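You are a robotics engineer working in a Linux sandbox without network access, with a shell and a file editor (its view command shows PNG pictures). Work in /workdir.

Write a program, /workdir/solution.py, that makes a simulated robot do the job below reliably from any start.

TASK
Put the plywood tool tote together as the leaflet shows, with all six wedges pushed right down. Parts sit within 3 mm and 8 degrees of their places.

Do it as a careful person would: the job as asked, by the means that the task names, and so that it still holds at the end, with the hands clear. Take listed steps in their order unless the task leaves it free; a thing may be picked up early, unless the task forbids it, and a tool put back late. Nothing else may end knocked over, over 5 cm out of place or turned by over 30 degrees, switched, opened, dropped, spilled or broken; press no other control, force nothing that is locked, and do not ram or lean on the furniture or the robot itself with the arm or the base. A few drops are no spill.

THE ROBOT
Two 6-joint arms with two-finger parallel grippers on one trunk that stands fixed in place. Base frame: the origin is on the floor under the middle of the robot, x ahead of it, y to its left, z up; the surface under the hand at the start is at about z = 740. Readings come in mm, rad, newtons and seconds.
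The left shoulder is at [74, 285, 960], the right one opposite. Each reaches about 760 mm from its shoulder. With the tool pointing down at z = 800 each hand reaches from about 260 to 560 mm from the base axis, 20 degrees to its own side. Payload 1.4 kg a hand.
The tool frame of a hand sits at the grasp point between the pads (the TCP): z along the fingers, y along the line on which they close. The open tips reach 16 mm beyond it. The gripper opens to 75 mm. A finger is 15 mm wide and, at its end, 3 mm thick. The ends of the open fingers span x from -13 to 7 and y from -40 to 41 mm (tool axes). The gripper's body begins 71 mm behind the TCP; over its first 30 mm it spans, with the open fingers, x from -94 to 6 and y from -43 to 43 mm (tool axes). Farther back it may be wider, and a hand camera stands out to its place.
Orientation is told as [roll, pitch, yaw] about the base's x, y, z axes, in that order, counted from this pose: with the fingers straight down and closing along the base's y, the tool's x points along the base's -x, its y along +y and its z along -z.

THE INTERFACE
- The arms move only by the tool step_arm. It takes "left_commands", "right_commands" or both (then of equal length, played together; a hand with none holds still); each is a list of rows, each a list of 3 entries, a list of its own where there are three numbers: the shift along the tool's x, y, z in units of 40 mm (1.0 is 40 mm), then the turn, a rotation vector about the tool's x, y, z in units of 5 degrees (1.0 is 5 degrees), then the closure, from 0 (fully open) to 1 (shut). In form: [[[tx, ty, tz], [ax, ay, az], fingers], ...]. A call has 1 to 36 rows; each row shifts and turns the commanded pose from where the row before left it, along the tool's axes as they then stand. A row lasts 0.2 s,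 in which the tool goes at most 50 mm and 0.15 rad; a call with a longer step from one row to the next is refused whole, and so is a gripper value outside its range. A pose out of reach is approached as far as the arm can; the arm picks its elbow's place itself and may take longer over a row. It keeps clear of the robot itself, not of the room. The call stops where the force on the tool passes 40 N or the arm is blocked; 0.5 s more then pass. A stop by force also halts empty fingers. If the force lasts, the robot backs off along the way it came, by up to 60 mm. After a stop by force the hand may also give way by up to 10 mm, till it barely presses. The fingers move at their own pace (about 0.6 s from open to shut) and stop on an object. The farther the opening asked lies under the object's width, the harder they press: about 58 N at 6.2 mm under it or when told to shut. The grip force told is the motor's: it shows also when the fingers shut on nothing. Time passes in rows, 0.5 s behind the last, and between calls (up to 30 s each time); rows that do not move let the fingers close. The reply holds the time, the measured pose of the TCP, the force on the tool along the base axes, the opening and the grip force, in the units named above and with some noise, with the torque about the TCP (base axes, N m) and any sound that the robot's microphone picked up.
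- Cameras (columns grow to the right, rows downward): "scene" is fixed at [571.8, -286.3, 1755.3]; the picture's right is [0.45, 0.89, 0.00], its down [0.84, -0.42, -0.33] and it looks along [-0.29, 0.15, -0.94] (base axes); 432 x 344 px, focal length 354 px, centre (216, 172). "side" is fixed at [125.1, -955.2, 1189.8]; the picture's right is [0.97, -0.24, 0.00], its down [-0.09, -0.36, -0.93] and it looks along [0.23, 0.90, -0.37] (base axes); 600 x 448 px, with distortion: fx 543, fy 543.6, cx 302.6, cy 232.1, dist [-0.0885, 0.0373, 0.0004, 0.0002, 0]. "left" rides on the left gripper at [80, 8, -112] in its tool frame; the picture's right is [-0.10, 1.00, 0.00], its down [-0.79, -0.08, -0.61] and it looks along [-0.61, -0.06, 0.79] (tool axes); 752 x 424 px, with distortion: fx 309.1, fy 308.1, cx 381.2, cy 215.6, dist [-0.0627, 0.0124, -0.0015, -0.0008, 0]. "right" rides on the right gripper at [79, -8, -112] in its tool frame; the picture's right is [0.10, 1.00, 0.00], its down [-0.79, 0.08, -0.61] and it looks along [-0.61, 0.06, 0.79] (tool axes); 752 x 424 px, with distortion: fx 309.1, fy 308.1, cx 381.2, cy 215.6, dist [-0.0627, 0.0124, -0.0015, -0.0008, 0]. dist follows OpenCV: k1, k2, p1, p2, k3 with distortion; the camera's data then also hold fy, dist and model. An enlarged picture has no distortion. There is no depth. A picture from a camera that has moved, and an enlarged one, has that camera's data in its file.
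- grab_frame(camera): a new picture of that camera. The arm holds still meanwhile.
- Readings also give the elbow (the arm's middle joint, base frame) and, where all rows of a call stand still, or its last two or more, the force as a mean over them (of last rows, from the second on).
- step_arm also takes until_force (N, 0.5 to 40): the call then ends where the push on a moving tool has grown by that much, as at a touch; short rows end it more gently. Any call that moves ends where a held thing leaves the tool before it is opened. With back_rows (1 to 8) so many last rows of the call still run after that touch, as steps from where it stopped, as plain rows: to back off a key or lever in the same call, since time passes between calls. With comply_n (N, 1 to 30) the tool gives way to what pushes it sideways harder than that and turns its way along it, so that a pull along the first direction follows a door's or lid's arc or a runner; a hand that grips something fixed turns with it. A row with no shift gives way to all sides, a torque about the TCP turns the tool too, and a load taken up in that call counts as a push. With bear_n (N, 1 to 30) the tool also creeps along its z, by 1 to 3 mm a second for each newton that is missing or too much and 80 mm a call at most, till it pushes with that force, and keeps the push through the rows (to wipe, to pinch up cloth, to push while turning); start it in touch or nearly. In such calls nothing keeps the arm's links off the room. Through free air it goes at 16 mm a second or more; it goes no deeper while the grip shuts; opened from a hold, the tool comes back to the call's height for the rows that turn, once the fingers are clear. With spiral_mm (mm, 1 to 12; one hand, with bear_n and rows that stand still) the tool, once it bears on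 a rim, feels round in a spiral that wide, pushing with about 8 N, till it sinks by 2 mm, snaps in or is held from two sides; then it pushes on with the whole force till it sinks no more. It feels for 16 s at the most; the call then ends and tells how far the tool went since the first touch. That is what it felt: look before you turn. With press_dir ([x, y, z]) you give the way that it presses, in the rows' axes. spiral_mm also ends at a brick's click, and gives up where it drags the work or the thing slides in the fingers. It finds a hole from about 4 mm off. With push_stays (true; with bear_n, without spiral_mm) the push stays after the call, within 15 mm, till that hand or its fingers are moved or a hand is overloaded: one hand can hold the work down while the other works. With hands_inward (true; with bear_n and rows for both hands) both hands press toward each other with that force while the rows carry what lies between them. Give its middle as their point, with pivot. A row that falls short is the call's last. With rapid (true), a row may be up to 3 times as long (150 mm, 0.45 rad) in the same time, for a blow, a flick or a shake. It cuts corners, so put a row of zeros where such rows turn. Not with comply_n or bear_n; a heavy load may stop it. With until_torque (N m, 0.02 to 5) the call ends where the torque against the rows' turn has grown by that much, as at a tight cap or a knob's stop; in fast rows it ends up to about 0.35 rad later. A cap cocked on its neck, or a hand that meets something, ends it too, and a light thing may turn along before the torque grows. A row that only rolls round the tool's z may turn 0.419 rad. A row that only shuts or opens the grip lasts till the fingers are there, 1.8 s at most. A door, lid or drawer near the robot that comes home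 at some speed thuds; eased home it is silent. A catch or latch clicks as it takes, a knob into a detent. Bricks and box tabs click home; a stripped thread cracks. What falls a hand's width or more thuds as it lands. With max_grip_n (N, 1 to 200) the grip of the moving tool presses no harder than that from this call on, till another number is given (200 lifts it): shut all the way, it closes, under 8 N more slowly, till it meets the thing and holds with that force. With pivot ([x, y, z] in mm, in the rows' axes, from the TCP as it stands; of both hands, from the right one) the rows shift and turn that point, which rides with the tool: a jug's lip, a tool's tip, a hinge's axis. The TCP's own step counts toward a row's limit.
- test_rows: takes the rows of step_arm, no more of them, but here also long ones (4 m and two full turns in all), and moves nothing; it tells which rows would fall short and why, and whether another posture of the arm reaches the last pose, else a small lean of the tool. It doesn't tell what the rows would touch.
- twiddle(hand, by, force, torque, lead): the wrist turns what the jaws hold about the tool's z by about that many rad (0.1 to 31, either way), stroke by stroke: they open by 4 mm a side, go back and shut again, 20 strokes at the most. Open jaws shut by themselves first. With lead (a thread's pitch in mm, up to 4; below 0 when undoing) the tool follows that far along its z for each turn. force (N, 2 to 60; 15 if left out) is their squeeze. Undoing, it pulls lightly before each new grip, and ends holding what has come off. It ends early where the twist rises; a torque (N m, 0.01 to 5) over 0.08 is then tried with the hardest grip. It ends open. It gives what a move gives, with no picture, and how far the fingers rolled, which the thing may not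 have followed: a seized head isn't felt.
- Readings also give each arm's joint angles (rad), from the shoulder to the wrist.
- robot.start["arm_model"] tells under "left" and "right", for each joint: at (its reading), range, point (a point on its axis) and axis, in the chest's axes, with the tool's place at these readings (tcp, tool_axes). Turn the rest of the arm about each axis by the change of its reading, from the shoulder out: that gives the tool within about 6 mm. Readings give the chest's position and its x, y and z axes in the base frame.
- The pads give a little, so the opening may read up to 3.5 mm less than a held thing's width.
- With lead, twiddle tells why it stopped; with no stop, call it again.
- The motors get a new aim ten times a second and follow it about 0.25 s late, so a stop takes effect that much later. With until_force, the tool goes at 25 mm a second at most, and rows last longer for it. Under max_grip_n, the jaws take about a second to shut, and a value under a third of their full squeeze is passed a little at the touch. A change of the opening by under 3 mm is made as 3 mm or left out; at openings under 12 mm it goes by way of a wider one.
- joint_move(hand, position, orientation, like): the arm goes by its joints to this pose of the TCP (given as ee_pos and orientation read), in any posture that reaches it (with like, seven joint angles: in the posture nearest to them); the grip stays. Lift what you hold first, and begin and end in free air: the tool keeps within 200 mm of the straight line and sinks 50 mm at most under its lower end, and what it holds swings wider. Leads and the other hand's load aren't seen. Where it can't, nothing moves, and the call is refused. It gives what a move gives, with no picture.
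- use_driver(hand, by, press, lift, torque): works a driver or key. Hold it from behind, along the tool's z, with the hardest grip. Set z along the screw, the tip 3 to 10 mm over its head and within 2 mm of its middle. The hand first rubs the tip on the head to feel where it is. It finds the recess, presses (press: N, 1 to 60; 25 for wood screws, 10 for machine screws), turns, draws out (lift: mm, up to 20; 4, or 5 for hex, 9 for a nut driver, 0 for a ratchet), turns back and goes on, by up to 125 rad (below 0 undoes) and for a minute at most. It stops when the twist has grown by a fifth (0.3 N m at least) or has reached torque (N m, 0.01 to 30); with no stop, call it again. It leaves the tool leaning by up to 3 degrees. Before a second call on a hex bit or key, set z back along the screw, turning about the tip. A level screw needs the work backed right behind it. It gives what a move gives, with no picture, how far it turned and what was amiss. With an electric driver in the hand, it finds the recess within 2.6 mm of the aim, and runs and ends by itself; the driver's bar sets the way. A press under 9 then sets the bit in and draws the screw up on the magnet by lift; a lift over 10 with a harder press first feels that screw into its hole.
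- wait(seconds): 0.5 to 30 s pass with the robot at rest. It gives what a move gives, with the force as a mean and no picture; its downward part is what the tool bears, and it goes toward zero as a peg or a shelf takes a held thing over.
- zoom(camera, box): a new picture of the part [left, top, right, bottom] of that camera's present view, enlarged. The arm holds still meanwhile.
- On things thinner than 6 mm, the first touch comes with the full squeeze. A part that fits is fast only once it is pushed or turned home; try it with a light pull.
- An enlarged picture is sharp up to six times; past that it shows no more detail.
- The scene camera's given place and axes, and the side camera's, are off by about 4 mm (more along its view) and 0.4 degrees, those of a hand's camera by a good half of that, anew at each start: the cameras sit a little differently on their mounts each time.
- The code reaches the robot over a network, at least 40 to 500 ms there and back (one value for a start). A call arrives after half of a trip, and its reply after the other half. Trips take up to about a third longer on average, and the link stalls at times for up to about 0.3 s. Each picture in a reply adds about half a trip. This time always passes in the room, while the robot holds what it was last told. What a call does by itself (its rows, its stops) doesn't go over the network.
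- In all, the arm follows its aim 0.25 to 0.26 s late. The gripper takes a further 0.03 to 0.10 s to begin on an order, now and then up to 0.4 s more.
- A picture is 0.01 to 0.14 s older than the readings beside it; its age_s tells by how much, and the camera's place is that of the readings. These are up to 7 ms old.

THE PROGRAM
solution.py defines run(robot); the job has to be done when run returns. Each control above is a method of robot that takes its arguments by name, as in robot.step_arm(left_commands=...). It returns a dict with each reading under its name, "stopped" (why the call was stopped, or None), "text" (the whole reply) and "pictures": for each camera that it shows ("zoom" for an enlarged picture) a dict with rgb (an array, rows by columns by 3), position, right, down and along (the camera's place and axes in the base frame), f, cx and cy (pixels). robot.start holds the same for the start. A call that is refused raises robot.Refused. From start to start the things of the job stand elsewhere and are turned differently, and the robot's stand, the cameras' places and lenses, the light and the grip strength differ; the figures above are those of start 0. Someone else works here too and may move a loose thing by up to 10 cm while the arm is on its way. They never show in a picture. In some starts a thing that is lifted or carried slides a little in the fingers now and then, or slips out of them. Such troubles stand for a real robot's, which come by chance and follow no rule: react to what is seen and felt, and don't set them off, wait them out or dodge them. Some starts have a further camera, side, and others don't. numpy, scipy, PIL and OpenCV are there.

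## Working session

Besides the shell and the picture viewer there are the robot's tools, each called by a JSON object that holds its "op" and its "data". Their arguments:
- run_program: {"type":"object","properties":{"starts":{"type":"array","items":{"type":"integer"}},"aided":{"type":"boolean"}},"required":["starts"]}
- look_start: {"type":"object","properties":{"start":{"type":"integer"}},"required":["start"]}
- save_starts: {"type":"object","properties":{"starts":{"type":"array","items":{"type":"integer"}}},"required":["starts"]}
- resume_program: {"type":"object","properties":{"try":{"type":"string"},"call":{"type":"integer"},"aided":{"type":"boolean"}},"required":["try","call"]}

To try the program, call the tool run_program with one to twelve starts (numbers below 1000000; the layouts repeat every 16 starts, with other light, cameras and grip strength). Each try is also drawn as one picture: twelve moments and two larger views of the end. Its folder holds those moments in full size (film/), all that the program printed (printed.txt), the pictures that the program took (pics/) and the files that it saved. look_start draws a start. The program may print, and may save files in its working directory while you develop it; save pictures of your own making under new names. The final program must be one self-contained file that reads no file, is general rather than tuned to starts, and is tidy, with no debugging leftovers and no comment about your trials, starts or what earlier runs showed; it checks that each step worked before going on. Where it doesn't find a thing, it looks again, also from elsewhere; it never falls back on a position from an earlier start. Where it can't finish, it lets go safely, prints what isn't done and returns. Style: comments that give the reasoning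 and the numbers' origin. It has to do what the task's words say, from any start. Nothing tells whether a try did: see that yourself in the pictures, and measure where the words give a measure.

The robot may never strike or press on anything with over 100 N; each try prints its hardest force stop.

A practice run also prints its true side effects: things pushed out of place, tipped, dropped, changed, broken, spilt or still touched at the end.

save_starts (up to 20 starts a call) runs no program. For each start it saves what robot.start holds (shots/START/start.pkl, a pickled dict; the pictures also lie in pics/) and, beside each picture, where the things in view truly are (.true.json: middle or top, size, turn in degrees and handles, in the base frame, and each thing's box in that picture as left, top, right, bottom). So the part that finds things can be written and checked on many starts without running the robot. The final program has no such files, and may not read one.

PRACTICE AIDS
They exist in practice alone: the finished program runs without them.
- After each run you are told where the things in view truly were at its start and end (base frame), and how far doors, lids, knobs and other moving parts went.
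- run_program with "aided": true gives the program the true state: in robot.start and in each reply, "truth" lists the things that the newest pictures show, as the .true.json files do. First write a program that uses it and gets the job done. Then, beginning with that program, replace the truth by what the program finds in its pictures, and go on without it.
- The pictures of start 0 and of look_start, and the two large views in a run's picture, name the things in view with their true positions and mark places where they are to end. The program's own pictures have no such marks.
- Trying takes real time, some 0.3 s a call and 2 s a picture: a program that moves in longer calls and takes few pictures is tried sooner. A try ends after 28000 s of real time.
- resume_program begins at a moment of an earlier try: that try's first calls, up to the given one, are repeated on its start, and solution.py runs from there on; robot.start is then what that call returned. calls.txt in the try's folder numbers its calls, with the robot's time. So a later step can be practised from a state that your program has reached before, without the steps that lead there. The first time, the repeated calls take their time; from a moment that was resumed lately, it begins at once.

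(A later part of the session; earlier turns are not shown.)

```bash
cd /workdir; cat src/i_plan.py
```

```text
# ---------------------------------------------------------------------------
# Choosing a hand and a grasp
# ---------------------------------------------------------------------------

# T is the hand in the part's frame and width the part's between the pads; come and span are the same
# before the fingers shut. Depth is the way from where the fingertips first pass the part.
GRASP = np.dtype([("T", float, (4, 4)), ("width", float), ("come", float, (4, 4)), ("span", float), ("depth", float), ("cost", float)])


def pinches(shape, tips, axis, width, leans, cost, down=-Z):
    """Grasps that close along axis with the fingertips at one of the tips, turned about that axis
    by leans (degrees) from the direction down. Those are left out where the part is in the hand's way."""
    grasps = []
    for tip, lean, y in itertools.product(np.array(tips, float), leans, (axis, -axis)):
        z = rot(axis * lean * DEG) @ down
        backs = np.arange(160.0)
        depth = backs[shape.distance(tip - np.outer(backs, z)) < 5].max()
        T = pose(tip - FINGERTIP * z, np.c_[cross(y, z), y, z])
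        grasps.append((T, width, T, width, depth, cost(tip, lean)))
    grasps = np.array(grasps, GRASP)
    centres, radii = hand_balls(width + 2.0, len(grasps))
    room = shape.distance(carried(grasps["T"], centres).reshape(-1, 3)).reshape(len(grasps), -1) - 1.2 * radii
    return grasps[room.min(1) > 0.5]


def bar_grasps(axis, width, down, depth, rolls):
    """Far out the hand can only point outward, so it may come rolled round the bar. The shutting
    pads roll the bar flat, unless they come within some 13 degrees of its diagonal."""
    flat = pinches(BAR, [x * X + depth * down for x in (-124, 124)], axis, width, range(-60, 61, 10),
                   lambda tip, lean: abs(lean) / 100 + 0.2 - depth / 30, down)
    grasps, rolls = np.tile(flat, len(rolls)), np.repeat(rolls, len(flat)) * DEG
    grasps["come"][:, :3] = Rotation.from_rotvec(np.outer(rolls, X)).as_matrix() @ grasps["T"][:, :3]
    grasps["span"] = width * np.cos(rolls) + (36 - width) * np.abs(np.sin(rolls))
    grasps["cost"] += 2 * np.abs(rolls)
    return grasps


def backed(hands, way):
    """Hand poses drawn back along the fingers."""
    hands = hands.copy()
    hands[..., :3, 3] -= np.asarray(way)[..., None] * hands[..., :3, 2]
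    return hands


def upright(tip, lean):
    return tip[2] / 60 + abs(tip[0]) / 60 + abs(lean) / 100


# The fingertips touch first, so they are put near the line of the push that seats the part.
GRASPS = {
    FLOOR: pinches(FLOOR, [(x, y, 24) for x in (-131, 131) for y in (-TENON_Y, TENON_Y)], Y, 26, range(-60, 61, 10),
                   lambda tip, lean: abs(lean) / 100),
    END: pinches(END, [(0, 0, z) for z in (70, 85, 100)], Y, 9, range(-50, 51, 10), upright),
    SIDE: pinches(SIDE, [(x, 0, z) for x in (-60, 0, 60) for z in (22, 32)], Y, 9, range(-60, 61, 10), upright),
    DIVIDER: pinches(DIVIDER, [(0, 0, 22), (0, 0, 32)], Y, 9, range(-60, 61, 10), upright),
    BAR: np.concatenate([bar_grasps(Y, 20, -Z, 6, [0, -13, 13, -26, 26]), bar_grasps(Y, 20, -Z, 1, [0]),
                         bar_grasps(Z, 16, Y, 6, [-22, -30, -38]), bar_grasps(Z, 16, -Y, 6, [22, 30, 38])]),
    WEDGE: np.concatenate([pinches(WEDGE, [(x, 0, z) for x in (-3, 0, 3) for z in (10, 16)], Y, 16, range(-100, 101, 5),
                                   lambda tip, lean: tip[2] / 30 + abs(tip[0]) / 10),
                           pinches(WEDGE, [(0, y, z) for y in (-3, 0, 3) for z in (10, 16)], X, 12, range(-130, 131, 5),
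                                   lambda tip, lean: tip[2] / 30 + abs(tip[1]) / 10)] +
                          # One that lies close to something may have to be taken by either end of its head.
                          [pinches(WEDGE, [(0, 0, 3), (0, 0, 23)], axis, width, [s * a for s in (1, -1) for a in range(70, 131, 10)],
                                   lambda tip, lean: 1.2) for axis, width in ((Y, 16), (X, 12))])}
GAPE = 16.0     # how much wider than the part the fingers come and go
HOVER = 35.0    # how far from the part they wait for the first look

# For each kind of seat: the part's points that have to meet their openings, the mm left to go
# at each such meeting, and the newtons that push it home, try after try.
JOINTS = {"end": ([(-TENON_Y, 0, 30), (TENON_Y, 0, 30)], [38], (5, 7, 8)),
          "wedge": ([(0, 0, -SHANK)], [SHANK], (12, 18, 26)),
          "side": ([(-END_X, 0, 0), (END_X, 0, 0)], [54, 27], (4, 8, 14)),
          "divider": ([(-SIDE_Y, 0, 0), (SIDE_Y, 0, 0)], [54, 27], (4, 8, 14)),
          "bar": ([(138, 0, 0)], [247, 38], (0, 0, 0, 0, 0)),
          "block": ([(0, 0, -SHANK)], [SHANK], (2, 5)),
          "holder": ([(-30, 0, 0), (30, 0, 0)], [16], (2, 5)),
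          "rest": ([(-70, 0, 0), (70, 0, 0)], [0], (1.5,)),
          "table": ([(0, 0, 0)], [0], (1.5,))}
# A part may go in askew, which gains the arm 4 mm of reach a degree, and be let go before it
# binds. The height that it turns about; then degrees of tilt and of yaw, and the mm left to go.
WEDGE_ASKEW = (-5, [(tilt, yaw, min(abs(tilt) + 1.3 * abs(yaw), 14) * (abs(tilt) > 3 or yaw != 0))
                    for tilt in (-3, 0, 3, 6, 9, 12) for yaw in (0, -4, 4, -8, 8)])
ASKEW = {"wedge": WEDGE_ASKEW, "block": WEDGE_ASKEW, "bar": (0, [(0, 0, 0), (2, 0, 0), (4, 0, 0)]),
         "rest": (0, [(0, 0, 0), (0, 0, 4)] + [(s * tilt, 0, tilt / 8) for tilt in (13, 26, 35) for s in (1, -1)]),
         "side": (50, [(0, 0, 0), (2, 0, 0), (4, 0, 12), (6, 0, 16), (9, 0, 19), (12, 0, 21)])}
# What the ends sweep as they go on, with room for the hands, in the floor's frame.
BUILDING_ROOM = Shape([box(-200, 200, -100, 100, 0, 150)])


class Seat:
    """Where a part belongs on a body, and the straight way (in that body's axes) by which it gets there."""

    def __init__(self, kind, shape, on, local, way=-Z, left=0.0, cost=0.0):
        self.kind, self.shape, self.on, self.local, self.way = kind, shape, on, local, way
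        keys, self.gates, self.pushes = JOINTS[kind]
        self.keys = np.array(keys, float) * (np.sign(local[:3, 0] @ way) if kind == "bar" else 1)
        self.depth, self.left, self.cost = self.gates[0], left, cost
        self.part, self.tries = None, 0

    def is_done(self):
        return self.part is not None and self.part.home is not None

    def aside(self):
        """Where a part waits beside its way in: an end clear of the table, a wedge clear of the end."""
        return 8.0 * Z * (self.kind == "end") + 6 * np.sign(self.local[0, 3]) * self.on.T[:3, 0] * (self.kind == "wedge")

    def facing(self, part):
        """The seat, straight, for the part the way round that it is."""
        return max(self.ways()[:2], key=lambda way: np.trace(way.at()[:3, :3].T @ part.T[:3, :3]))

    def direction(self):
        return self.on.T[:3, :3] @ self.way

    def at(self, short=0.0):
        return shifted(self.on.T @ self.local, -short * self.direction())

    def ways(self):
        """The seat with the part either way round, straight first and then ever more askew."""
        height, options = ASKEW.get(self.kind, (0, [(0, 0, 0)]))
        outward = np.sign(self.on.T[0, 1]) * X      # turning about this swings the part's foot away from the robot
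        ways = []
        for tilt, yaw, left in options:
            turn = (outward * tilt + Z * yaw) * DEG
            T = twisted(self.local, np.r_[0, 0, 0, turn], apply(self.local, height * Z))
            cost = abs(tilt) / (5 if self.depth else 20) + abs(yaw) / 4 + 0.5 * bool(left)
            way = rot(turn) @ self.way if self.depth else self.way
            ways += [Seat(self.kind, self.shape, self.on, T @ half, way, left, cost) for half in (np.eye(4), HALF_TURN)]
        return sorted(ways, key=lambda way: way.cost)


class Planner(Survey):
    def strain(self, arm, hands, opening, bodies, allow):
        """How ill each hand pose suits the arm: near 0 with room all round, infinite where it doesn't fit.
        The margins that are asked for shrink as allow goes from 0 to 1."""
        cost = np.full(len(hands), np.inf)
        q = arm.reach(hands)
        left = spare(q) / DEG
        able = left > 5 - 4 * allow
        if able.any():
            centres, radii = arm.balls(q[able], np.broadcast_to(opening, len(hands))[able], load=False)
            # The fingertips are placed by sight; farther from them, errors of angle add up.
            need = 1.2 + 0.06 * norm(centres - carried(hands[able], FINGERTIP * Z[None]), axis=2)
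            room = (clearance(centres, radii, bodies) - np.minimum(need, 14)).min(1)
            cost[able] = np.where(room > -2.5 * allow, np.exp(-np.maximum(room, -3) / 4), np.inf) + 1.5 * np.exp(-(left[able] - 5) / 10)
        return cost

    def rate(self, arm, stages, bodies, allow=0.0):
        """The worst strain over the stages, each hand poses and openings."""
        worst = np.zeros(len(stages[0][0]))
        for hands, opening in stages:
            k = np.isfinite(worst)
            if k.any():
                worst[k] = np.maximum(worst[k], self.strain(arm, hands[k], np.broadcast_to(opening, len(k))[k], bodies, allow))
        return worst

    def is_blind(self, arm, hands, point, bodies):
        """At which of the hand poses the bodies hide the point from the hand's camera."""
        return ~unhidden(point, (hands @ arm.camera.local)[:, :3, 3], bodies)

    def rate_taking(self, arm, part, grasps, allow=0.0):
        hands, wide = part.T @ grasps["come"], grasps["span"] + GAPE
        stages = [(backed(hands, share * (grasps["depth"] + HOVER)), wide) for share in (0, 1, 0.33, 0.67)]
        stages += [(shifted(hands, up * Z), grasps["width"]) for up in (15, 30)]
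        bodies = self.obstacles(arm, [part], other=False)
        costs = self.rate(arm, stages, bodies, allow)
        if part.shape is WEDGE:     # it is small enough to be hidden altogether
            costs += sum(2.5 * self.is_blind(arm, poses, apply(part.T, 16 * Z) + 4 * Z, bodies) for poses, _ in stages[:2])
        return costs

    def rate_seating(self, arm, part, way, grasps, allow=0.0):
        hands = way.at(way.left) @ grasps["T"]
        stages = [(backed(hands, share * (grasps["depth"] + 15)), grasps["width"] + GAPE) for share in (0, 1, 0.5)]
        stages += [(way.at(short) @ grasps["T"], grasps["width"]) for short in np.linspace(way.left, way.depth + 15, 4)[1:]]
        bodies = self.obstacles(arm, [part], other=False)
        costs = self.rate(arm, stages, bodies, allow)
        if way.kind in ("wedge", "block"):
            # The camera should see the tip over its hole; within 20 degrees of the wedge's axis the head hides it.
            over = way.at(SHANK + 6)
            eyes = (grasps["T"] @ arm.camera.local)[:, :3, 3] + SHANK * Z
            costs += 1.5 * self.is_blind(arm, over @ grasps["T"], apply(over, -SHANK * Z), bodies)
            costs += 0.6 * (eyes[:, 2] > np.cos(20 * DEG) * norm(eyes, axis=1))
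        if way.kind == "bar":       # it is pushed from its rear end, and in a grip in which it can't roll
            costs[(grasps["T"][:, 0, 3] * way.keys[0, 0] > 0) | (grasps["span"] > grasps["width"] + 3.5)] = np.inf
        return 1.5 * costs + way.cost

    def shunning(self, arm, hands):
        """A cost for hand poses within some 50 mm and 20 degrees of one at which a move has failed."""
        costs = np.zeros(len(hands))
        for T in arm.failures:
            squared_angle = 3 - (hands[:, :3, :3] * T[:3, :3]).sum((1, 2))
            costs += 2.5 * np.exp(-(norm(hands[:, :3, 3] - T[:3, 3], axis=1) / 50) ** 2 - squared_angle / (20 * DEG) ** 2)
        return costs

    def plan(self, parts, seats, allow=0.0):
        """For each part and seat that one grip can join: cost, arm, grasp, and the way into the seat."""
        plans, grasps = {}, GRASPS[seats[0].shape] if seats else None
        takings = [np.array([self.rate_taking(arm, part, grasps, allow) + self.shunning(arm, part.T @ grasps["come"]) for part in parts])
                   + grasps["cost"] for arm in self.arms] if parts and seats else []
        for seat in seats:
            for way in seat.ways():
                for arm, taking in zip(self.arms, takings):
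                    # Grasps that can't better any plan so far are not rated.
                    best = np.array([plans.get((part, seat), (np.inf,))[0] for part in parts])
                    able = (taking + way.cost + 0.5 < np.minimum(best, best.min() + 3)[:, None]).any(0)
                    if able.any():
                        costs = (taking[:, able] + self.rate_seating(arm, parts[0], way, grasps[able], allow) +
                                 self.shunning(arm, way.at() @ grasps["T"][able]))
                        for part, row, least in zip(parts, costs, best):
                            if row.min() < least:
                                plans[part, seat] = (row.min(), arm, grasps[able][row.argmin()], way)
        return plans

    def hole_seats(self):
        return [Seat("block", WEDGE, self.block, inv(self.block.T) @ T) for T in self.free_holes()]

    def seats(self):
        """The leaflet's steps 2 to 7; within a step the order is free, and the bar may go in from either end."""
        floor, across = self.floor, rot(Z * np.pi / 2)
        return [[Seat("end", END, floor, pose((s * END_X, 0, 0), across), -s * X) for s in (1, -1)],
                [Seat("wedge", WEDGE, floor, pose((s * HOLE_X, t * TENON_Y, DECK_Z))) for s in (1, -1) for t in (1, -1)],
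                [Seat("side", SIDE, floor, pose((0, s * SIDE_Y, DECK_Z))) for s in (-1, 1)],
                [Seat("divider", DIVIDER, floor, pose((s * DIVIDER_X, 0, DECK_Z), across)) for s in (1, -1)],
                [Seat("bar", BAR, floor, pose((0, 0, WINDOW_Z)), s * X) for s in (1, -1)],
                [Seat("wedge", WEDGE, self.bar, pose((s * HOLE_X, 0, 8))) for s in (1, -1)]]

    def spare_parts(self, shape):
        return [part for part in self.of(shape) if not any(seat.part is part for step in self.steps for seat in step)]

    def open_seats(self):
        """What is left of the first step that isn't done."""
        for step in self.steps:
            todo = [seat for seat in step if not seat.is_done()]
            if len(todo) > (step[0].kind == "bar"):
                return todo
        return []

    def rest_seats(self):
        """Places to lay the bar down: on the table, or on its rest."""
        places = [Body("table", None, T) for T in self.clearings(BAR, LIES[BAR][:1])[:25]]
        return [Seat("rest", BAR, place, np.eye(4)) for place in places] + [Seat("rest", BAR, self.rest, pose(27 * Z))]

    def table_seats(self, lies):
        return [Seat("table", WEDGE, Body("table"), T) for T in self.clearings(WEDGE, lies)[:90]]

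    def clearings(self, shape, lies):
        """Poses on the table that are well away from all else and from the tote to come."""
        low, high = self.table_top
        places = self.random.uniform((*low, -np.pi), (600, high[1], np.pi), (int(25 * shape.radius), 3))
        poses = np.array([pose((x, y, TABLE + height), rot(Z * yaw) @ R)
                          for (x, y, yaw), (R, height) in zip(places, itertools.cycle(lies))])
        points = carried(poses, shape.outline[::3])
        bodies = self.things + [self.trunk, Body("", BUILDING_ROOM, self.floor.T)]
        room = clearance(points, np.zeros(points.shape[1]), bodies, table=False).min(1)
        return poses[(room > 25) & ((points[..., :2] > low) & (points[..., :2] < high)).all((1, 2))]

    def places_to_lay(self, shape):
        """Lists of places where a part can be put down and taken anew, the safer ones first."""
        if shape is WEDGE:
            return [self.hole_seats(), self.table_seats(WEDGE_LIES[:1]), self.table_seats(WEDGE_LIES[1:])]
        if shape is BAR:
            return [self.rest_seats()]
        return [[Seat("holder", shape, holder, pose((0, HOLDER_SLOTS[shape], 9))) for holder in self.of(HOLDER)
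                 if not any(panel.parent is holder for panel in self.of(shape))]]

    def plan_among(self, things, *arguments):
        """The plans that there would be if these things stood on the bench."""
        now, self.things = self.things, things
        try:
            return self.plan(*arguments)
        finally:
            self.things = now

    def by_way_of(self, parts, stops, seats, allow, things):
        """The first of two moves that bring a part to one of the seats, with a change of grip at one of the stops."""
        moves, tried = [], set()
        for (part, stop), plan in sorted(self.plan(parts, stops, allow).items(), key=lambda item: item[1][0]):
            if stop not in tried and len(moves) < 4 and len(tried) < 30:
                tried.add(stop)
                others = [thing for thing in things if thing is not part]
                onward = self.plan_among(others, [Body(part.name, part.shape, stop.at())], seats, allow)
                moves += [(plan[0] + min(o[0] for o in onward.values()), (part, stop) + plan)] if onward else []
        return min(moves, key=lambda move: move[0])[1] if moves else None

    def tidying_move(self, allow):
        """Loose wedges go into their block first: there they are out of the ends' way, can't be knocked over,
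        and stand as the seats want them. The bar is moved while it can be reached, if the tote will hide it."""
        wedges = [w for w in self.spare_parts(WEDGE) if w.parent is not self.block and w is not self.waiting]
        holes = self.hole_seats()
        plans = self.plan(wedges, holes, allow)
        if plans:
            key = min(plans, key=lambda k: plans[k][0])
            return key + plans[key]
        # One that lies badly is laid down at a better angle, from where it goes into a hole or at least onto its tip.
        move = wedges and (self.by_way_of(wedges, self.table_seats(WEDGE_LIES), holes, allow, self.things) or
                           self.by_way_of(wedges, self.table_seats(WEDGE_LIES[1:]), self.table_seats(WEDGE_LIES[:1])[:30], allow, self.things))
        if move or any(seat.part for seat in self.steps[0]):
            return move
        later = [Body("", seat.shape, seat.local, seat.on) for step in self.steps[:4] for seat in step]
        later += [thing for thing in self.things if thing.shape not in (END, SIDE, DIVIDER)]
        if not self.plan_among(later, [self.bar], self.steps[4], allow):
            return self.by_way_of([self.bar], self.rest_seats(), self.steps[4], allow, later)
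        return None

    def building_move(self, allow):
        todo = self.open_seats()
        parts = self.spare_parts(todo[0].shape)
        plans = self.plan(parts, todo, allow)
        if not plans:
            move = None
            for stops in self.places_to_lay(todo[0].shape):
                move = move or self.by_way_of(parts, stops, todo, allow, self.things)
            self.waiting = move and move[0]
            return move
        if todo[0].kind == "bar":
            key = min(plans, key=lambda k: plans[k][0])
        else:
            # Of the best way to share the parts out, the hardest move comes first, while there is most room.
            shares = min(itertools.permutations(parts, len(todo)),
                         key=lambda share: sum(plans.get(key, (20,))[0] for key in zip(share, todo)))
            key = max((key for key in zip(shares, todo) if key in plans), key=lambda k: plans[k][0])
        return key + plans[key]

    def next_move(self):
        """Part, seat, cost, arm, grasp and way. Narrower margins are taken only where the full ones give nothing."""
        for kind_of_move, allow in itertools.product((self.tidying_move, self.building_move), (0.0, 0.6)):
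            move = kind_of_move(allow)
            if move:
                return move
        raise Trouble(f"no hand can bring a {self.open_seats()[0].kind} to its place")
```

```bash
cd /workdir; cat src/g_bench.py src/d_kin.py
```

```text
# ---------------------------------------------------------------------------
# The bench: what is known to be on it, looking at it, and moving over it
# ---------------------------------------------------------------------------

# What the joints' clearances leave a built-in part: mm along and degrees about its own axes.
PLAY = {END: ((0.5, 0.5, 0), (0.3, 0, 0.3)), SIDE: ((0.5, 0.6, 0.2), (0.7, 0, 0.3)), DIVIDER: ((0.6, 0.6, 0.2), (0.7, 0, 0.4)),
        BAR: ((1.0, 0.6, 0.4), (0, 0, 0.3)), WEDGE: ((0.4, 0.3, 0.3), (0, 0, 0))}


def clearance(centres, radii, bodies, most=30.0, table=True):
    """The room, up to most, between each ball (poses, balls) and the table or any of the bodies."""
    points, radii = centres.reshape(-1, 3), np.tile(radii, len(centres))
    room = np.minimum(points[:, 2] - TABLE - radii, most) if table else np.full(len(points), float(most))
    low, high = points.min(0) - most - radii.max(), points.max(0) + most + radii.max()
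    for body in bodies:
        T, shape = body.T, body.shape
        middle = apply(T, shape.middle)
        if norm(middle - np.clip(middle, low, high)) < shape.radius:
            local = apply(inv(T), points)
            near = np.maximum(shape.low - local, local - shape.high).max(1) - radii < most
            if near.any():
                room[near] = np.minimum(room[near], shape.distance(local[near]) - radii[near])
    return room.reshape(centres.shape[:2])


def travel_time(a, b):
    """A rough measure, in rad, of the way between angles."""
    return (np.abs(a - b) * (1.5, 1.5, 1.2, 1, 1, 1)).max(-1)


class Bench:
    def __init__(self, robot):
        start = robot.start
        self.robot = robot
        self.arms = left, right = Arm(robot, "left"), Arm(robot, "right")
        left.other, right.other = right, left
        self.scene = Body("scene", None, camera_pose(start["pictures"]["scene"]))
        self.lenses = {name: lens_of(start["pictures"][name]) for name in ("scene", "left", "right")}
        self.trunk = Body("trunk", TRUNK, pose(start["chest position"]), margin=5)
        for camera in (self.scene, left.camera, right.camera):
            camera.tan = usual_tan(Picture(start["pictures"][camera.name], camera))
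        self.things = []
        self.steps = []         # the seats of each step of the leaflet
        self.waiting = None     # a part that has been put down only to be taken in another grip
        self.missing = []       # parts that have gone astray, each where it was last known
        self.doubted = set()    # things that a picture has not shown in their place
        self.random = np.random.default_rng(0)

    # Looking

    def group(self, root):
        return [thing for thing in self.things if thing.rides_on(root)]

    def hiders(self):
        return self.things + [self.trunk] + self.arms[0].bodies + self.arms[1].bodies

    def zoom_box(self, camera, points, margin):
        """The part of the camera's picture that holds the points with margin mm around them."""
        whole = Picture(self.lenses[camera.name], camera)
        pixels, depth = whole.project(np.atleast_2d(points))
        low, high = pixels.min(0), pixels.max(0)
        share = ((high - low + 2 * margin * whole.f / max(depth.min(), 50)) / whole.size).max()
        half = np.clip(share, 1 / 6, 1) * whole.size / 2        # a picture is sharp up to six times
        middle = np.clip((low + high) / 2, half, whole.size - half)
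        return np.r_[middle - half, middle + half].round()

    def picture(self, camera, points=None, margin=30):
        if points is None:
            return Picture(self.robot.grab_frame(camera=camera.name)["pictures"][camera.name], camera)
        box = self.zoom_box(camera, points, margin).astype(int).tolist()
        return Picture(self.robot.zoom(camera=camera.name, box=box)["pictures"]["zoom"], camera)

    def imagined(self, camera, points=None, margin=30):
        lens = self.lenses[camera.name]
        if points is not None:
            box = self.zoom_box(camera, points, margin)
            times = lens["size"][0] / (box[2] - box[0])
            lens = {"f": lens["f"] * times, "cx": (lens["cx"] - box[0]) * times, "cy": (lens["cy"] - box[1]) * times,
                    "size": lens["size"]}
        return Picture(lens, camera)

    def in_view(self, pictures):
        return [thing for thing in self.things if thing.shape is not LEAFLET and any(
            p.within(*p.project(apply(thing.T, thing.shape.outline))).sum() > 3 for p in pictures)]

    def count_seen(self, picture, body):
        """How many of the body's edge points the picture should show."""
        return len(Fit([picture], [body], self.hiders(), {}, 0)._points(picture)[0])

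    def freedoms(self, pictures, shown, free):
        """Besides the free bodies, the hands are loose, the tote's parts have their play, and
        the things on the table are a little loose even where nothing has moved them."""
        bases = {t: on_table(t.slack, t.slack / 2) for t in self.things if t.parent is None and any(s.rides_on(t) for s in shown)}
        bases.update({t: loose(*PLAY[t.shape], t.T) for t in shown if t.home is not None})
        bases.update({a.hand: a.looseness() for a in self.arms if a.held in shown or any(p.camera is a.camera for p in pictures)})
        return {**bases, **free}

    def fit(self, pictures, free=None, tries=2):
        """Puts the hands, the free bodies and all else in view where the pictures show them."""
        shown, free = self.in_view(pictures), free or {}
        if not shown:
            raise Trouble("nothing known is in view")
        for part in shown:
            if part.home is not None and part not in free:
                part.local = part.home
        bases = self.freedoms(pictures, shown, free)
        fit = Fit(pictures, shown, self.hiders(), bases, tries)
        pushed = {root: self.pushed_to(fit, root) for root in bases if root in self.things and root.parent is None}
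        if any(T is not None for T in pushed.values()):
            fit.undo()
            for root, T in pushed.items():
                root.T = root.T if T is None else T
            fit = Fit(pictures, shown, self.hiders(), bases, tries)
        for arm in self.arms:
            if arm.hand in bases:
                span = fit.spans[fit.free.index(arm.hand)]
                arm.learn(bases[arm.hand], fit.z[span], fit.spread[span, span])
        if fit.agrees(shown, 100, 0.65):        # a fit that is good as a whole also shows what has gone from its place
            self.doubted |= {t for t in shown if fit.seen(t)[0] >= 25 and fit.seen(t)[1] < 0.35}
            self.doubted -= {t for t in shown if fit.agrees([t], 25, 0.6)}
        return fit

    def pushed_to(self, fit, root):
        """Where a thing is, if the fit found few of its edges and clearly more are found up to 30 mm away."""
        group = [thing for thing in fit.shown if thing.rides_on(root)]
        count, share = fit.seen(*group)
        if count < 25 or share > 0.7:
            return None
        wider = Fit(fit.pictures, group, self.hiders(), {root: on_table(11, 25 if root.shape is WEDGE else 4)}, 4)
        T = root.T
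        wider.undo()
        return T if wider.agrees(group, 25, max(share + 0.15, 0.62)) else None

    # Moving

    def obstacles(self, arm, but=(), other=True):
        bodies = [t for t in self.things if t is not arm.held and t not in but] + [self.trunk]
        return bodies + arm.other.bodies if other else [b for b in bodies if b is not arm.other.held]

    def room(self, arm, q, bodies, table=True):
        """The least room round the arm and what it holds, at each of the angles q."""
        return clearance(*arm.balls(q, arm.opening), bodies, table=table).min(1)

    def raised(self, arm, q, height):
        """Angles that have the hand so much higher, drawn in as far as that needs."""
        T = forward(q, arm.foot)[0]
        inward = unit((arm.foot - T[:3, 3]) * (1, 1, 0))
        tried = inverse(np.array([shifted(T, height * Z + back * inward) for back in range(0, 200, 20)]), arm.foot)
        good = spare(tried) > min(spare(q), 5 * DEG) - DEG
        return tried[good.argmax()] if good.any() else q

    def escape(self, arm, q, bodies):
        """Steps of a few mm out of a tight place, each the best of many for room and height, till 45 mm are free."""
        def merit(qs):
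            room = clearance(*arm.balls(qs, arm.opening), bodies, 50).min(1)
            return room + 0.25 * forward(qs, arm.foot)[0][:, 2, 3], room

        steps = [q]
        while len(steps) < 25 and merit(steps[-1][None])[1][0] < 45:
            tried = steps[-1] + self.random.uniform(-1, 1, (120, 6)) * np.array([1, 1, 1.5, 2, 2, 3]) * DEG
            tried = np.vstack([steps[-1], tried[spare(tried) > min(spare(steps[-1]), 3 * DEG)]])
            steps.append(tried[merit(tried)[0].argmax()])
        return steps

    def is_clear(self, arm, corners, bodies):
        """Whether the way through the corners keeps 20 mm clear, or gains room from where it begins and ends."""
        path = np.vstack([corners[0]] + [np.linspace(a, b, int(travel_time(a, b) / (2.5 * DEG)) + 2)[1:]
                                         for a, b in zip(corners, corners[1:])])
        gone = np.r_[0, np.cumsum(travel_time(path[1:], path[:-1]))]
        room = self.room(arm, path, bodies)
        return (room >= np.minimum(np.minimum(room[0] + 60 * gone, room[-1] + 60 * (gone[-1] - gone)), 20) - 1).all()

    def route(self, arm, goal, bodies):
        """Corners of a free way by the joints, or None. The straight way is tried first, then ever
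        higher ones; then the same from outside the tight places at either end, and with detours."""
        if self.is_clear(arm, [arm.q, goal], bodies):
            return [goal]
        for tight in (False, True):
            out, back = (self.escape(arm, q, bodies) if tight else [q] for q in (arm.q, goal))
            ways = [[out[-1], self.raised(arm, out[-1], a), self.raised(arm, back[-1], b), back[-1]]
                    for a, b in itertools.product((0, 50, 110, 190), repeat=2)]
            detours = [way[:2] + [(way[1] + way[2]) / 2 + self.random.normal(0, (0.35, 0.4, 0.3, 0.4, 0.4, 0.5))] + way[2:]
                       for way in ways * 12 * tight]
            for options in (ways, [way for way in detours if spare(way[2]) > 0.1]):
                for way in sorted(options, key=lambda w: travel_time(np.array(w[1:]), np.array(w[:-1])).sum()):
                    if self.is_clear(arm, way, bodies):
                        return out[1:] + way[1:-1] + back[::-1]
        return None

    def go_by(self, arm, corners):
        if not corners:
            raise Trouble(f"the {arm.side} arm has no free way")
        must(arm.follow(corners, lambda qs: self.room(arm, qs, self.obstacles(arm))))

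    def travel(self, arm, goal, unseen=()):
        """Takes the arm to the angles, after sending the other away if that is in the way."""
        bodies = self.obstacles(arm) + list(unseen)
        corners = self.room(arm, goal, arm.other.bodies, table=False)[0] > 20 and self.route(arm, goal, bodies)
        if not corners and not arm.other.busy:
            self.park(arm.other)
            corners = self.route(arm, goal, bodies)
        self.go_by(arm, corners)

    def park(self, arm, swing=15):
        """Draws the arm in with the fingers down, 280 mm over the table, swung so far to its own side."""
        goal = np.array([arm.sign * swing, -20, 105, 85, 0, 0]) * DEG
        if travel_time(arm.q, goal) > 4 * DEG:
            self.go_by(arm, self.route(arm, goal, self.obstacles(arm)))

    def viewpoints(self, arm, point, near, far, lowest):
        """Angles at which the hand's camera has the point in the free part of its picture."""
        count = 6000
        low, high = (-np.pi, lowest * DEG, -np.pi, -20 * DEG, -22 * DEG), (np.pi, np.pi / 2, np.pi, 0, 22 * DEG)
        azimuth, height, spin, tip, pan = self.random.uniform(low, high, (count, 5)).T
        toward = Rotation.from_euler("ZYZ", np.c_[azimuth, np.pi / 2 + height, spin])
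        T = np.tile(np.eye(4), (count, 1, 1))
        T[:, :3, :3] = (toward * Rotation.from_euler("XY", np.c_[tip, pan])).as_matrix()
        T[:, :3, 3] = point - toward.apply(Z) * self.random.uniform(near, far, (count, 1))
        q = arm.reach(T @ inv(arm.camera.local))
        return q[spare(q) > 10 * DEG]

    def best_of(self, arm, options, is_free, cost, count=30):
        """Of the first options that are free, taken by their nearness, the one whose cost
        is least while the arm is imagined there."""
        way = travel_time(options, arm.q)
        order = np.argsort(way + self.random.uniform(0, 1.5, len(way)))
        best, rated = (np.inf, None), 0
        for chunk in np.array_split(order[:1200], 40):
            for k in chunk[is_free(options[chunk])] if len(chunk) and rated < count else []:
                arm.show(options[k])
                best = min(best, (cost() + 0.15 * way[k], k), key=lambda b: b[0])
                rated += 1
        arm.show(arm.q, arm.aim - arm.q)
        return None if best[1] is None else options[best[1]]

    def go_and_see(self, arm, points, near, far, lowest=45, unknown=0):
        """Brings the hand's camera to where it sees most of the points. Things not found yet may be so high."""
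        def missed():
            view = self.imagined(arm.camera)
            seen = view.within(*view.project(points), 15) & unhidden(arm.camera.T[:3, 3], points, self.hiders())
            return 4 * (1 - seen.mean())

        if arm.opening < 75 and not arm.held:
            arm.set_opening(75)
        unseen = [Body("", Shape([box(150, 900, -700, 700, TABLE - 50, TABLE + unknown)]))] if unknown else []
        bodies = self.obstacles(arm, other=arm.other.busy) + unseen
        q = self.best_of(arm, self.viewpoints(arm, points.mean(0), near, far, lowest),
                         lambda qs: self.room(arm, qs, bodies) > 25, missed, 60)
        if q is None:
            raise Trouble(f"the {arm.side} camera can't get a view")
        self.travel(arm, q, unseen)
        return self.picture(arm.camera)


# ---------------------------------------------------------------------------
# Kinematics. Lengths and ranges are those of robot.start["arm_model"]. The six
# angles are: swing about the upright, shoulder, elbow and wrist pitch, wrist
# yaw, and roll; with the last two the same way round for both arms.
# ---------------------------------------------------------------------------

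SHOULDER_OUT, UPPER_ARM, WRIST_LINK = 20.0, 264.0, 74.0
FOREARM, FOREARM_BEND = np.hypot(245, 60), np.arctan2(60, 245)
WRIST_TO_TCP = np.array([44.0, 0.0, 166.3])     # tool axes
LOWEST = np.array([-148, -88, 2, -88, -88, -118]) * DEG
HIGHEST = np.array([148, 118, 175, 88, 88, 118]) * DEG


def forward(q, foot):
    """Tool poses, joint points and joint axes for angles q (..., 6); foot lies on the first axis."""
    swing, shoulder, elbow, pitch, yaw, roll = np.moveaxis(np.asarray(q, float), -1, 0)[..., None]
    out = np.cos(swing) * X + np.sin(swing) * Y
    side = np.cos(swing) * Y - np.sin(swing) * X
    forearm = shoulder + elbow - FOREARM_BEND
    tilt = shoulder + elbow + pitch - np.pi / 2
    link, under = np.cos(tilt) * out - np.sin(tilt) * Z, -np.sin(tilt) * out - np.cos(tilt) * Z
    z, across = np.cos(yaw) * link + np.sin(yaw) * side, np.cos(yaw) * side - np.sin(yaw) * link
    x, y = np.cos(roll) * under + np.sin(roll) * across, np.cos(roll) * across - np.sin(roll) * under
    p1 = foot + SHOULDER_OUT * out
    p2 = p1 + UPPER_ARM * (np.sin(shoulder) * out + np.cos(shoulder) * Z)
    p3 = p2 + FOREARM * (np.sin(forearm) * out + np.cos(forearm) * Z)
    wrist = p3 + WRIST_LINK * link
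    T = np.zeros(x.shape[:-1] + (4, 4))
    T[..., :3, :3] = np.stack([x, y, z], -1)
    T[..., :3, 3] = wrist + T[..., :3, :3] @ WRIST_TO_TCP
    T[..., 3, 3] = 1
    points = np.stack([foot + 0 * out, p1, p2, p3, wrist, wrist], -2)
    return T, points, np.stack([Z + 0 * out, side, side, side, -under, z], -2)


def inverse(T, foot):
    """The angles, elbow up, for tool poses (..., 4, 4); NaN where the arm is too short."""
    x, y, z = (T[..., :3, i] for i in range(3))
    wrist = T[..., :3, 3] - T[..., :3, :3] @ WRIST_TO_TCP - foot
    swing = np.arctan2(wrist[..., 1], wrist[..., 0])
    out = np.cos(swing)[..., None] * X + np.sin(swing)[..., None] * Y
    side = cross(Z, out)
    yaw = np.arcsin(np.clip((z * side).sum(-1), -1, 1))
    roll = np.arctan2((x * side).sum(-1), (y * side).sum(-1))
    tilt = np.pi / 2 - np.arctan2((z * out).sum(-1), -z[..., 2])
    a = (wrist * out).sum(-1) - SHOULDER_OUT - WRIST_LINK * np.cos(tilt)
    b = wrist[..., 2] + WRIST_LINK * np.sin(tilt)
    fold = (a * a + b * b - UPPER_ARM ** 2 - FOREARM ** 2) / (2 * UPPER_ARM * FOREARM)
    fold = np.arccos(np.where(np.abs(fold) < 1, fold, np.nan))
    shoulder = np.arctan2(a, b) - np.arctan2(FOREARM * np.sin(fold), UPPER_ARM + FOREARM * np.cos(fold))
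    elbow = fold + FOREARM_BEND
    return np.stack([swing, shoulder, elbow, tilt - shoulder - elbow + np.pi / 2, yaw, roll], -1)


def jacobian(q, foot):
    T, points, axes = forward(q, foot)
    return np.hstack([cross(axes, T[:3, 3] - points), axes]).T


def spare(q):
    """The least angle left to any joint's stop, or to a stretched elbow."""
    left = np.minimum(q - LOWEST, HIGHEST - q).min(-1)
    return np.nan_to_num(np.minimum(left, (q[..., 2] - FOREARM_BEND) / 2 - 5 * DEG), nan=-1.0)
```

```bash
cd /workdir; cat src/c_fit.py
```

```text
# ---------------------------------------------------------------------------
# Fitting the models' edges to pictures
# ---------------------------------------------------------------------------

class Picture:
    """A picture and the body of the camera that took it; without rgb, one that is only thought of."""

    def __init__(self, data, camera):
        self.camera, self.rgb = camera, data.get("rgb")
        self.f = np.array([data["f"], data.get("fy") or data["f"]], float)
        # The given centre counts from the picture's corner, arrays from the first pixel's middle.
        self.centre = np.array([data["cx"], data["cy"]], float) - 0.5
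        self.dist = np.array(data["dist"], float) if data.get("dist") is not None else np.zeros(5)
        self.size = np.array(data["size"] if self.rgb is None else self.rgb.shape[1::-1])
        if self.rgb is not None:
            # Logarithms make an edge in shadow as strong as one in the light. Shadows
            # hardly change the two colour ratios, so these count for more.
            r, g, b = cv2.split(np.log(cv2.GaussianBlur(self.rgb.astype(np.float32), (0, 0), 0.7) + 25))
            self.tones = cv2.merge([(r + g + b) / 3, 1.2 * (r - b), 1.2 * (r - g)])

    def project(self, points):
        """Pixels and depths of points of the base frame."""
        local = apply(inv(self.camera.T), points)
        depth = local[..., 2]
        xy = np.clip(local[..., :2] / np.maximum(depth, 1.0)[..., None], -2, 2)
        x, y = xy[..., 0], xy[..., 1]
        k1, k2, p1, p2, k3 = self.dist
        r2 = x * x + y * y
        radial = 1 + r2 * (k1 + r2 * (k2 + r2 * k3))
        bent = np.stack([x * radial + 2 * p1 * x * y + p2 * (r2 + 2 * x * x),
                         y * radial + p1 * (r2 + 2 * y * y) + 2 * p2 * x * y], -1)
        return bent * self.f + self.centre, depth

    def within(self, pixels, depth, border=2):
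        return (depth > 25) & (pixels > border).all(-1) & (pixels < self.size - 1 - border).all(-1)

    def rays(self, pixels):
        """Directions, in the base frame, of pixels (n, 2)."""
        K = np.array([[self.f[0], 0, self.centre[0]], [0, self.f[1], self.centre[1]], [0, 0, 1]])
        xy = cv2.undistortPoints(np.asarray(pixels, float).reshape(-1, 1, 2), K, self.dist)[:, 0]
        return np.c_[xy, np.ones(len(xy))] @ self.camera.T[:3, :3].T

    def sample(self, image, pixels):
        pixels = pixels.astype(np.float32)
        return cv2.remap(image, pixels[..., 0], pixels[..., 1], cv2.INTER_LINEAR, borderMode=cv2.BORDER_REPLICATE)


def lens_of(data):
    return {**{key: data.get(key) for key in ("f", "fy", "cx", "cy", "dist")}, "size": data["rgb"].shape[1::-1]}


def unhidden(eye, points, bodies):
    """Which points none of the bodies hides from the eye."""
    seen = np.ones(len(points), bool)
    rays = points - eye
    lengths = norm(rays, axis=1)
    for body in bodies:
        T = body.T
        middle = apply(T, body.shape.middle) - eye
        nearest = rays * (np.clip(rays @ middle / lengths ** 2, 0, 1))[:, None]
        near = seen & (norm(nearest - middle, axis=1) < body.shape.radius + body.margin + 1)
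        if near.any():
            back = inv(T)
            seen[near] = ~body.shape.hides(apply(back, eye), apply(back, points[near]), body.margin)
    return seen


def loose(shift, degrees, axes=None, pivot=(0, 0, 0)):
    """How far a pose may be off (one sigma), as columns of twists. The numbers
    hold along and about the given axes; the turns go round pivot, which is
    told from the body's origin in base axes."""
    axes = np.eye(3) if axes is None else axes[:3, :3]
    shift, turn = np.broadcast_to(shift, 3), np.broadcast_to(degrees, 3) * DEG
    columns = [np.r_[axes[:, i] * shift[i], 0, 0, 0] for i in range(3) if shift[i]]
    columns += [turn[i] * np.r_[cross(np.asarray(pivot, float), axes[:, i]), axes[:, i]] for i in range(3) if turn[i]]
    return np.array(columns).T


def on_table(shift, degrees):
    return loose((shift, shift, 0), (0, 0, degrees))


class Fit:
    """Moves the free bodies (a dict of body: twists from loose()) till the edges
    of the shown bodies lie on edges in the pictures. Ply layers and shadows give
    false edges, so each model point keeps several candidates, and many poses
    are tried before the best few are polished."""

    PEAKS = 6           # candidate edges kept for a model point
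    CLUTTER = 0.25      # strength that explains a point no better than chance
    WEIGHT = 0.25       # neighbouring points share their errors, so each counts a quarter

    def __init__(self, pictures, shown, hiding, free, tries=3):
        self.pictures, self.shown, self.hiding = pictures, shown, hiding
        self.free = sorted(free, key=lambda b: sum(b.rides_on(other) for other in free))
        self.basis = [free[b] for b in self.free]
        self.before = [(b.local, b.T[:3, :3]) for b in self.free]
        ends = np.cumsum([0] + [b.shape[1] for b in self.basis])
        self.spans = [slice(a, b) for a, b in zip(ends, ends[1:])]
        self.size = ends[-1]
        self.random = np.random.default_rng(0)
        if tries:
            self._solve(tries)

    def undo(self):
        for body, (local, _) in zip(self.free, self.before):
            body.local = local

    def _place(self, z):
        self.undo()
        for body, basis, span in zip(self.free, self.basis, self.spans):
            body.T = twisted(body.T, basis @ z[span])

    def _points(self, picture):
        """Visible edge points: pixels, normals, lengths, errors (px, half of one being noise), derivatives, owners, places."""
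        camera = picture.camera.T
        eye = camera[:3, 3]
        rows, owners = [], []
        for k, body in enumerate(self.shown):
            T, e = body.T, body.shape.edge
            to_eye = apply(inv(T), eye) - e[:, :3]
            n1, n2 = e[:, 6:9], e[:, 9:12]
            f1, f2 = (to_eye * n1).sum(1, keepdims=True), (to_eye * n2).sum(1, keepdims=True)
            # A rounded edge shows where the line of sight grazes it.
            grazing = np.abs(f2) * n1 + np.abs(f1) * n2
            inset = e[:, 13:] * (grazing / norm(grazing, axis=1, keepdims=True) - n1 - n2)
            facing = np.maximum(f1, f2)[:, 0] > 0.03 * norm(to_eye, axis=1)
            # Real edges are some 0.2 mm vague; where a rounded one parts two faces in view, the light decides its place.
            vague = 0.2 + 0.4 * e[:, 13:] * (np.minimum(f1, f2) > 0)
            row = [apply(T, e[:, :3] + inset), e[:, 3:6] @ T[:3, :3].T * e[:, 12:13], apply(T, e[:, :3]), vague]
            rows.append(np.hstack(row)[facing])
            owners.append(np.full(facing.sum(), k))
        rows, owners = np.vstack(rows), np.concatenate(owners)
        pixels, depth = picture.project(rows[:, :3])
        span = picture.project(rows[:, :3] + rows[:, 3:6] / 2)[0] - picture.project(rows[:, :3] - rows[:, 3:6] / 2)[0]
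        keep = picture.within(pixels, depth) & (norm(span, axis=1) > 1.0)
        keep[keep] = unhidden(eye, rows[keep, 6:9], self.hiding)
        points, owners, pixels, depth, span = rows[keep, :3], owners[keep], pixels[keep], depth[keep], span[keep]
        normal = span[:, ::-1] * (-1, 1) / norm(span, axis=1)[:, None]
        slope = np.stack([((picture.project(points + 0.1 * a)[0] - pixels) * normal).sum(1) * 10 for a in (X, Y, Z)], 1)
        J = np.zeros((len(points), self.size))
        for body, basis, columns in zip(self.free, self.basis, self.spans):
            sign = np.array([b.rides_on(body) for b in self.shown], float)[owners] - picture.camera.rides_on(body)
            J[:, columns] = sign[:, None] * np.hstack([slope, cross(points - body.T[:3, 3], slope)]) @ basis
        return pixels, normal, span, np.hypot(0.5, rows[keep, 9] * picture.f[0] / depth), J, owners, points

    def _peaks(self, picture, pixels, normal, span, reach):
        """The strongest edges across each model point: offsets in pixels and strengths from 0 to 1."""
        most = int(min(max(reach.max(), self.PEAKS), 120)) + 2
        offsets = np.arange(-most - 1, most + 2)
        line = pixels[:, None] + offsets[None, :, None] * normal[:, None]
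        profile = sum(picture.sample(picture.tones, line + t * span[:, None]) for t in (-0.32, -0.16, 0, 0.16, 0.32)) / 5
        step = norm(profile[:, 2:] - profile[:, :-2], axis=2)
        left, here, right = step[:, :-2], step[:, 1:-1], step[:, 2:]
        offsets = offsets[2:-2]
        peak = (here > left) & (here >= right) & (np.abs(offsets) <= reach[:, None])
        strength = np.where(peak, here ** 2 / (here ** 2 + 0.07 ** 2), 0)
        best = np.argsort(-strength * (1 - 0.3 * np.abs(offsets) / reach[:, None]), axis=1)[:, :self.PEAKS]
        place = offsets + 0.5 * (right - left) / np.maximum(2 * here - left - right, 1e-6)
        return np.take_along_axis(place, best, 1), np.take_along_axis(strength, best, 1)

    def _measure(self, z, spread):
        """Looks for edges round the pose z, as far as a covariance of z says they may be."""
        self._place(z)
        found = []
        for picture in self.pictures:
            pixels, normal, span, fine, J, owners, points = self._points(picture)
            if len(pixels):
                doubt = np.sqrt(((J @ spread) * J).sum(1))
                place, strength = self._peaks(picture, pixels, normal, span, 3 * doubt + 4 * fine + 1)
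                found.append((place + (J @ z)[:, None], strength, J, fine, doubt, owners, points))
        if not found:
            return False
        self.place, self.strength, self.J, self.fine, self.doubt, self.owners, self.points = map(np.concatenate, zip(*found))
        return True

    def _match(self, zs, width, rows=slice(None)):
        miss = (self.place[rows][None] - (zs @ self.J[rows].T)[..., None]).astype(np.float32)
        like = self.strength[rows].astype(np.float32) * np.exp(-0.5 * (miss / width[rows, None].astype(np.float32)) ** 2)
        return miss, like

    def _score(self, zs, width, rows=slice(None), stride=1):
        like = self._match(zs, width, rows)[1].max(2)
        return self.WEIGHT * stride * np.log1p(like / self.CLUTTER).sum(1) - 0.5 * (zs ** 2).sum(1)

    def _descend(self, zs, width, steps):
        for _ in range(steps):
            miss, like = self._match(zs, width)
            total = like.sum(2) + self.CLUTTER
            weight = self.WEIGHT * (1 - self.CLUTTER / total) / width ** 2
            pull = self.WEIGHT * (like * miss).sum(2) / total / width ** 2
            H = (self.J.T * weight[:, None]) @ self.J + np.eye(self.size)
            zs = zs + np.linalg.solve(H, (pull @ self.J - zs)[..., None])[..., 0]
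        return zs, H

    def _search(self, z, spread, count, keep):
        """The best distinct poses near z, from count random ones."""
        zs = z + self.random.standard_normal((count, self.size)) @ np.linalg.cholesky(spread).T * 1.2
        zs[0] = z
        stride = max(1, len(self.J) // 250)
        scores = self._score(zs, np.hypot(self.fine, 0.35 * self.doubt), slice(None, None, stride), stride)
        scores[0] = np.inf
        zs = zs[np.argsort(-scores)]
        for share, survivors in ((0.35, 24), (0.17, 16), (0.08, 10), (0.03, 8)):
            width = np.hypot(self.fine, share * self.doubt)
            zs = self._descend(zs[:survivors], width, 3)[0]
            zs = zs[np.argsort(-self._score(zs, width))]
            moved = zs @ self.J.T / width
            zs = zs[[k for k in range(len(zs)) if all(np.abs(moved[k] - m).mean() > 0.3 for m in moved[:k])]]
        return zs[:keep]

    def _solve(self, tries):
        self.z, self.spread = np.zeros(self.size), np.eye(self.size)
        self.score, self.support, self.hits = 0.0, np.zeros(0), np.zeros(0, int)
        if not self._measure(self.z, self.spread):
            return
        first = np.linalg.inv((self.J.T / np.hypot(2 * self.fine, 0.2 * self.doubt) ** 2) @ self.J * 8 / len(self.J)
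                              + np.eye(self.size))
        results = []
        for z in self._search(self.z, self.spread, 400, tries):
            if self._measure(z, first):
                z = self._search(z, first, 60, 1)[0]
                if self._measure(z, 1e-6 * first):
                    zs, H = self._descend(z[None], self.fine, 4)
                    like = self._match(zs, 1.5 * self.fine)[1][0].max(1)
                    results.append((self._score(zs, self.fine)[0], zs[0], np.linalg.inv(H[0]), like, self.owners))
        if results:
            self.score, self.z, self.spread, self.support, self.hits = max(results, key=lambda r: r[0])
        self._place(self.z)

    def foreseen(self):
        """The covariance that the pictures would give if half of the edges in view were found."""
        H = np.eye(self.size)
        for picture in self.pictures:
            fine, J = self._points(picture)[3:5]
            H += 0.5 * self.WEIGHT * (J.T / fine ** 2) @ J
        return np.linalg.inv(H)

    def doubt_between(self, body, other, points, spread):
        """Covariances (n, 3, 3) of the body's place against the other's, at each of the points."""
        J = np.zeros((len(points), self.size, 3))
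        for free, basis, columns in zip(self.free, self.basis, self.spans):
            moves = basis[:3].T + cross(basis[3:].T[None], (points - free.T[:3, 3])[:, None])
            J[:, columns] = (body.rides_on(free) - other.rides_on(free)) * moves
        return J.transpose(0, 2, 1) @ spread @ J

    def seen(self, *bodies):
        """How many of the bodies' edge points are in view, and the share of them that lie on an edge."""
        theirs = self.support[np.isin(self.hits, [k for k, body in enumerate(self.shown) if body in bodies])]
        return len(theirs), float((theirs > 0.25).mean()) if len(theirs) else 0.0

    def agrees(self, bodies, least, share):
        count, found = self.seen(*bodies)
        return count >= least and found >= share
```

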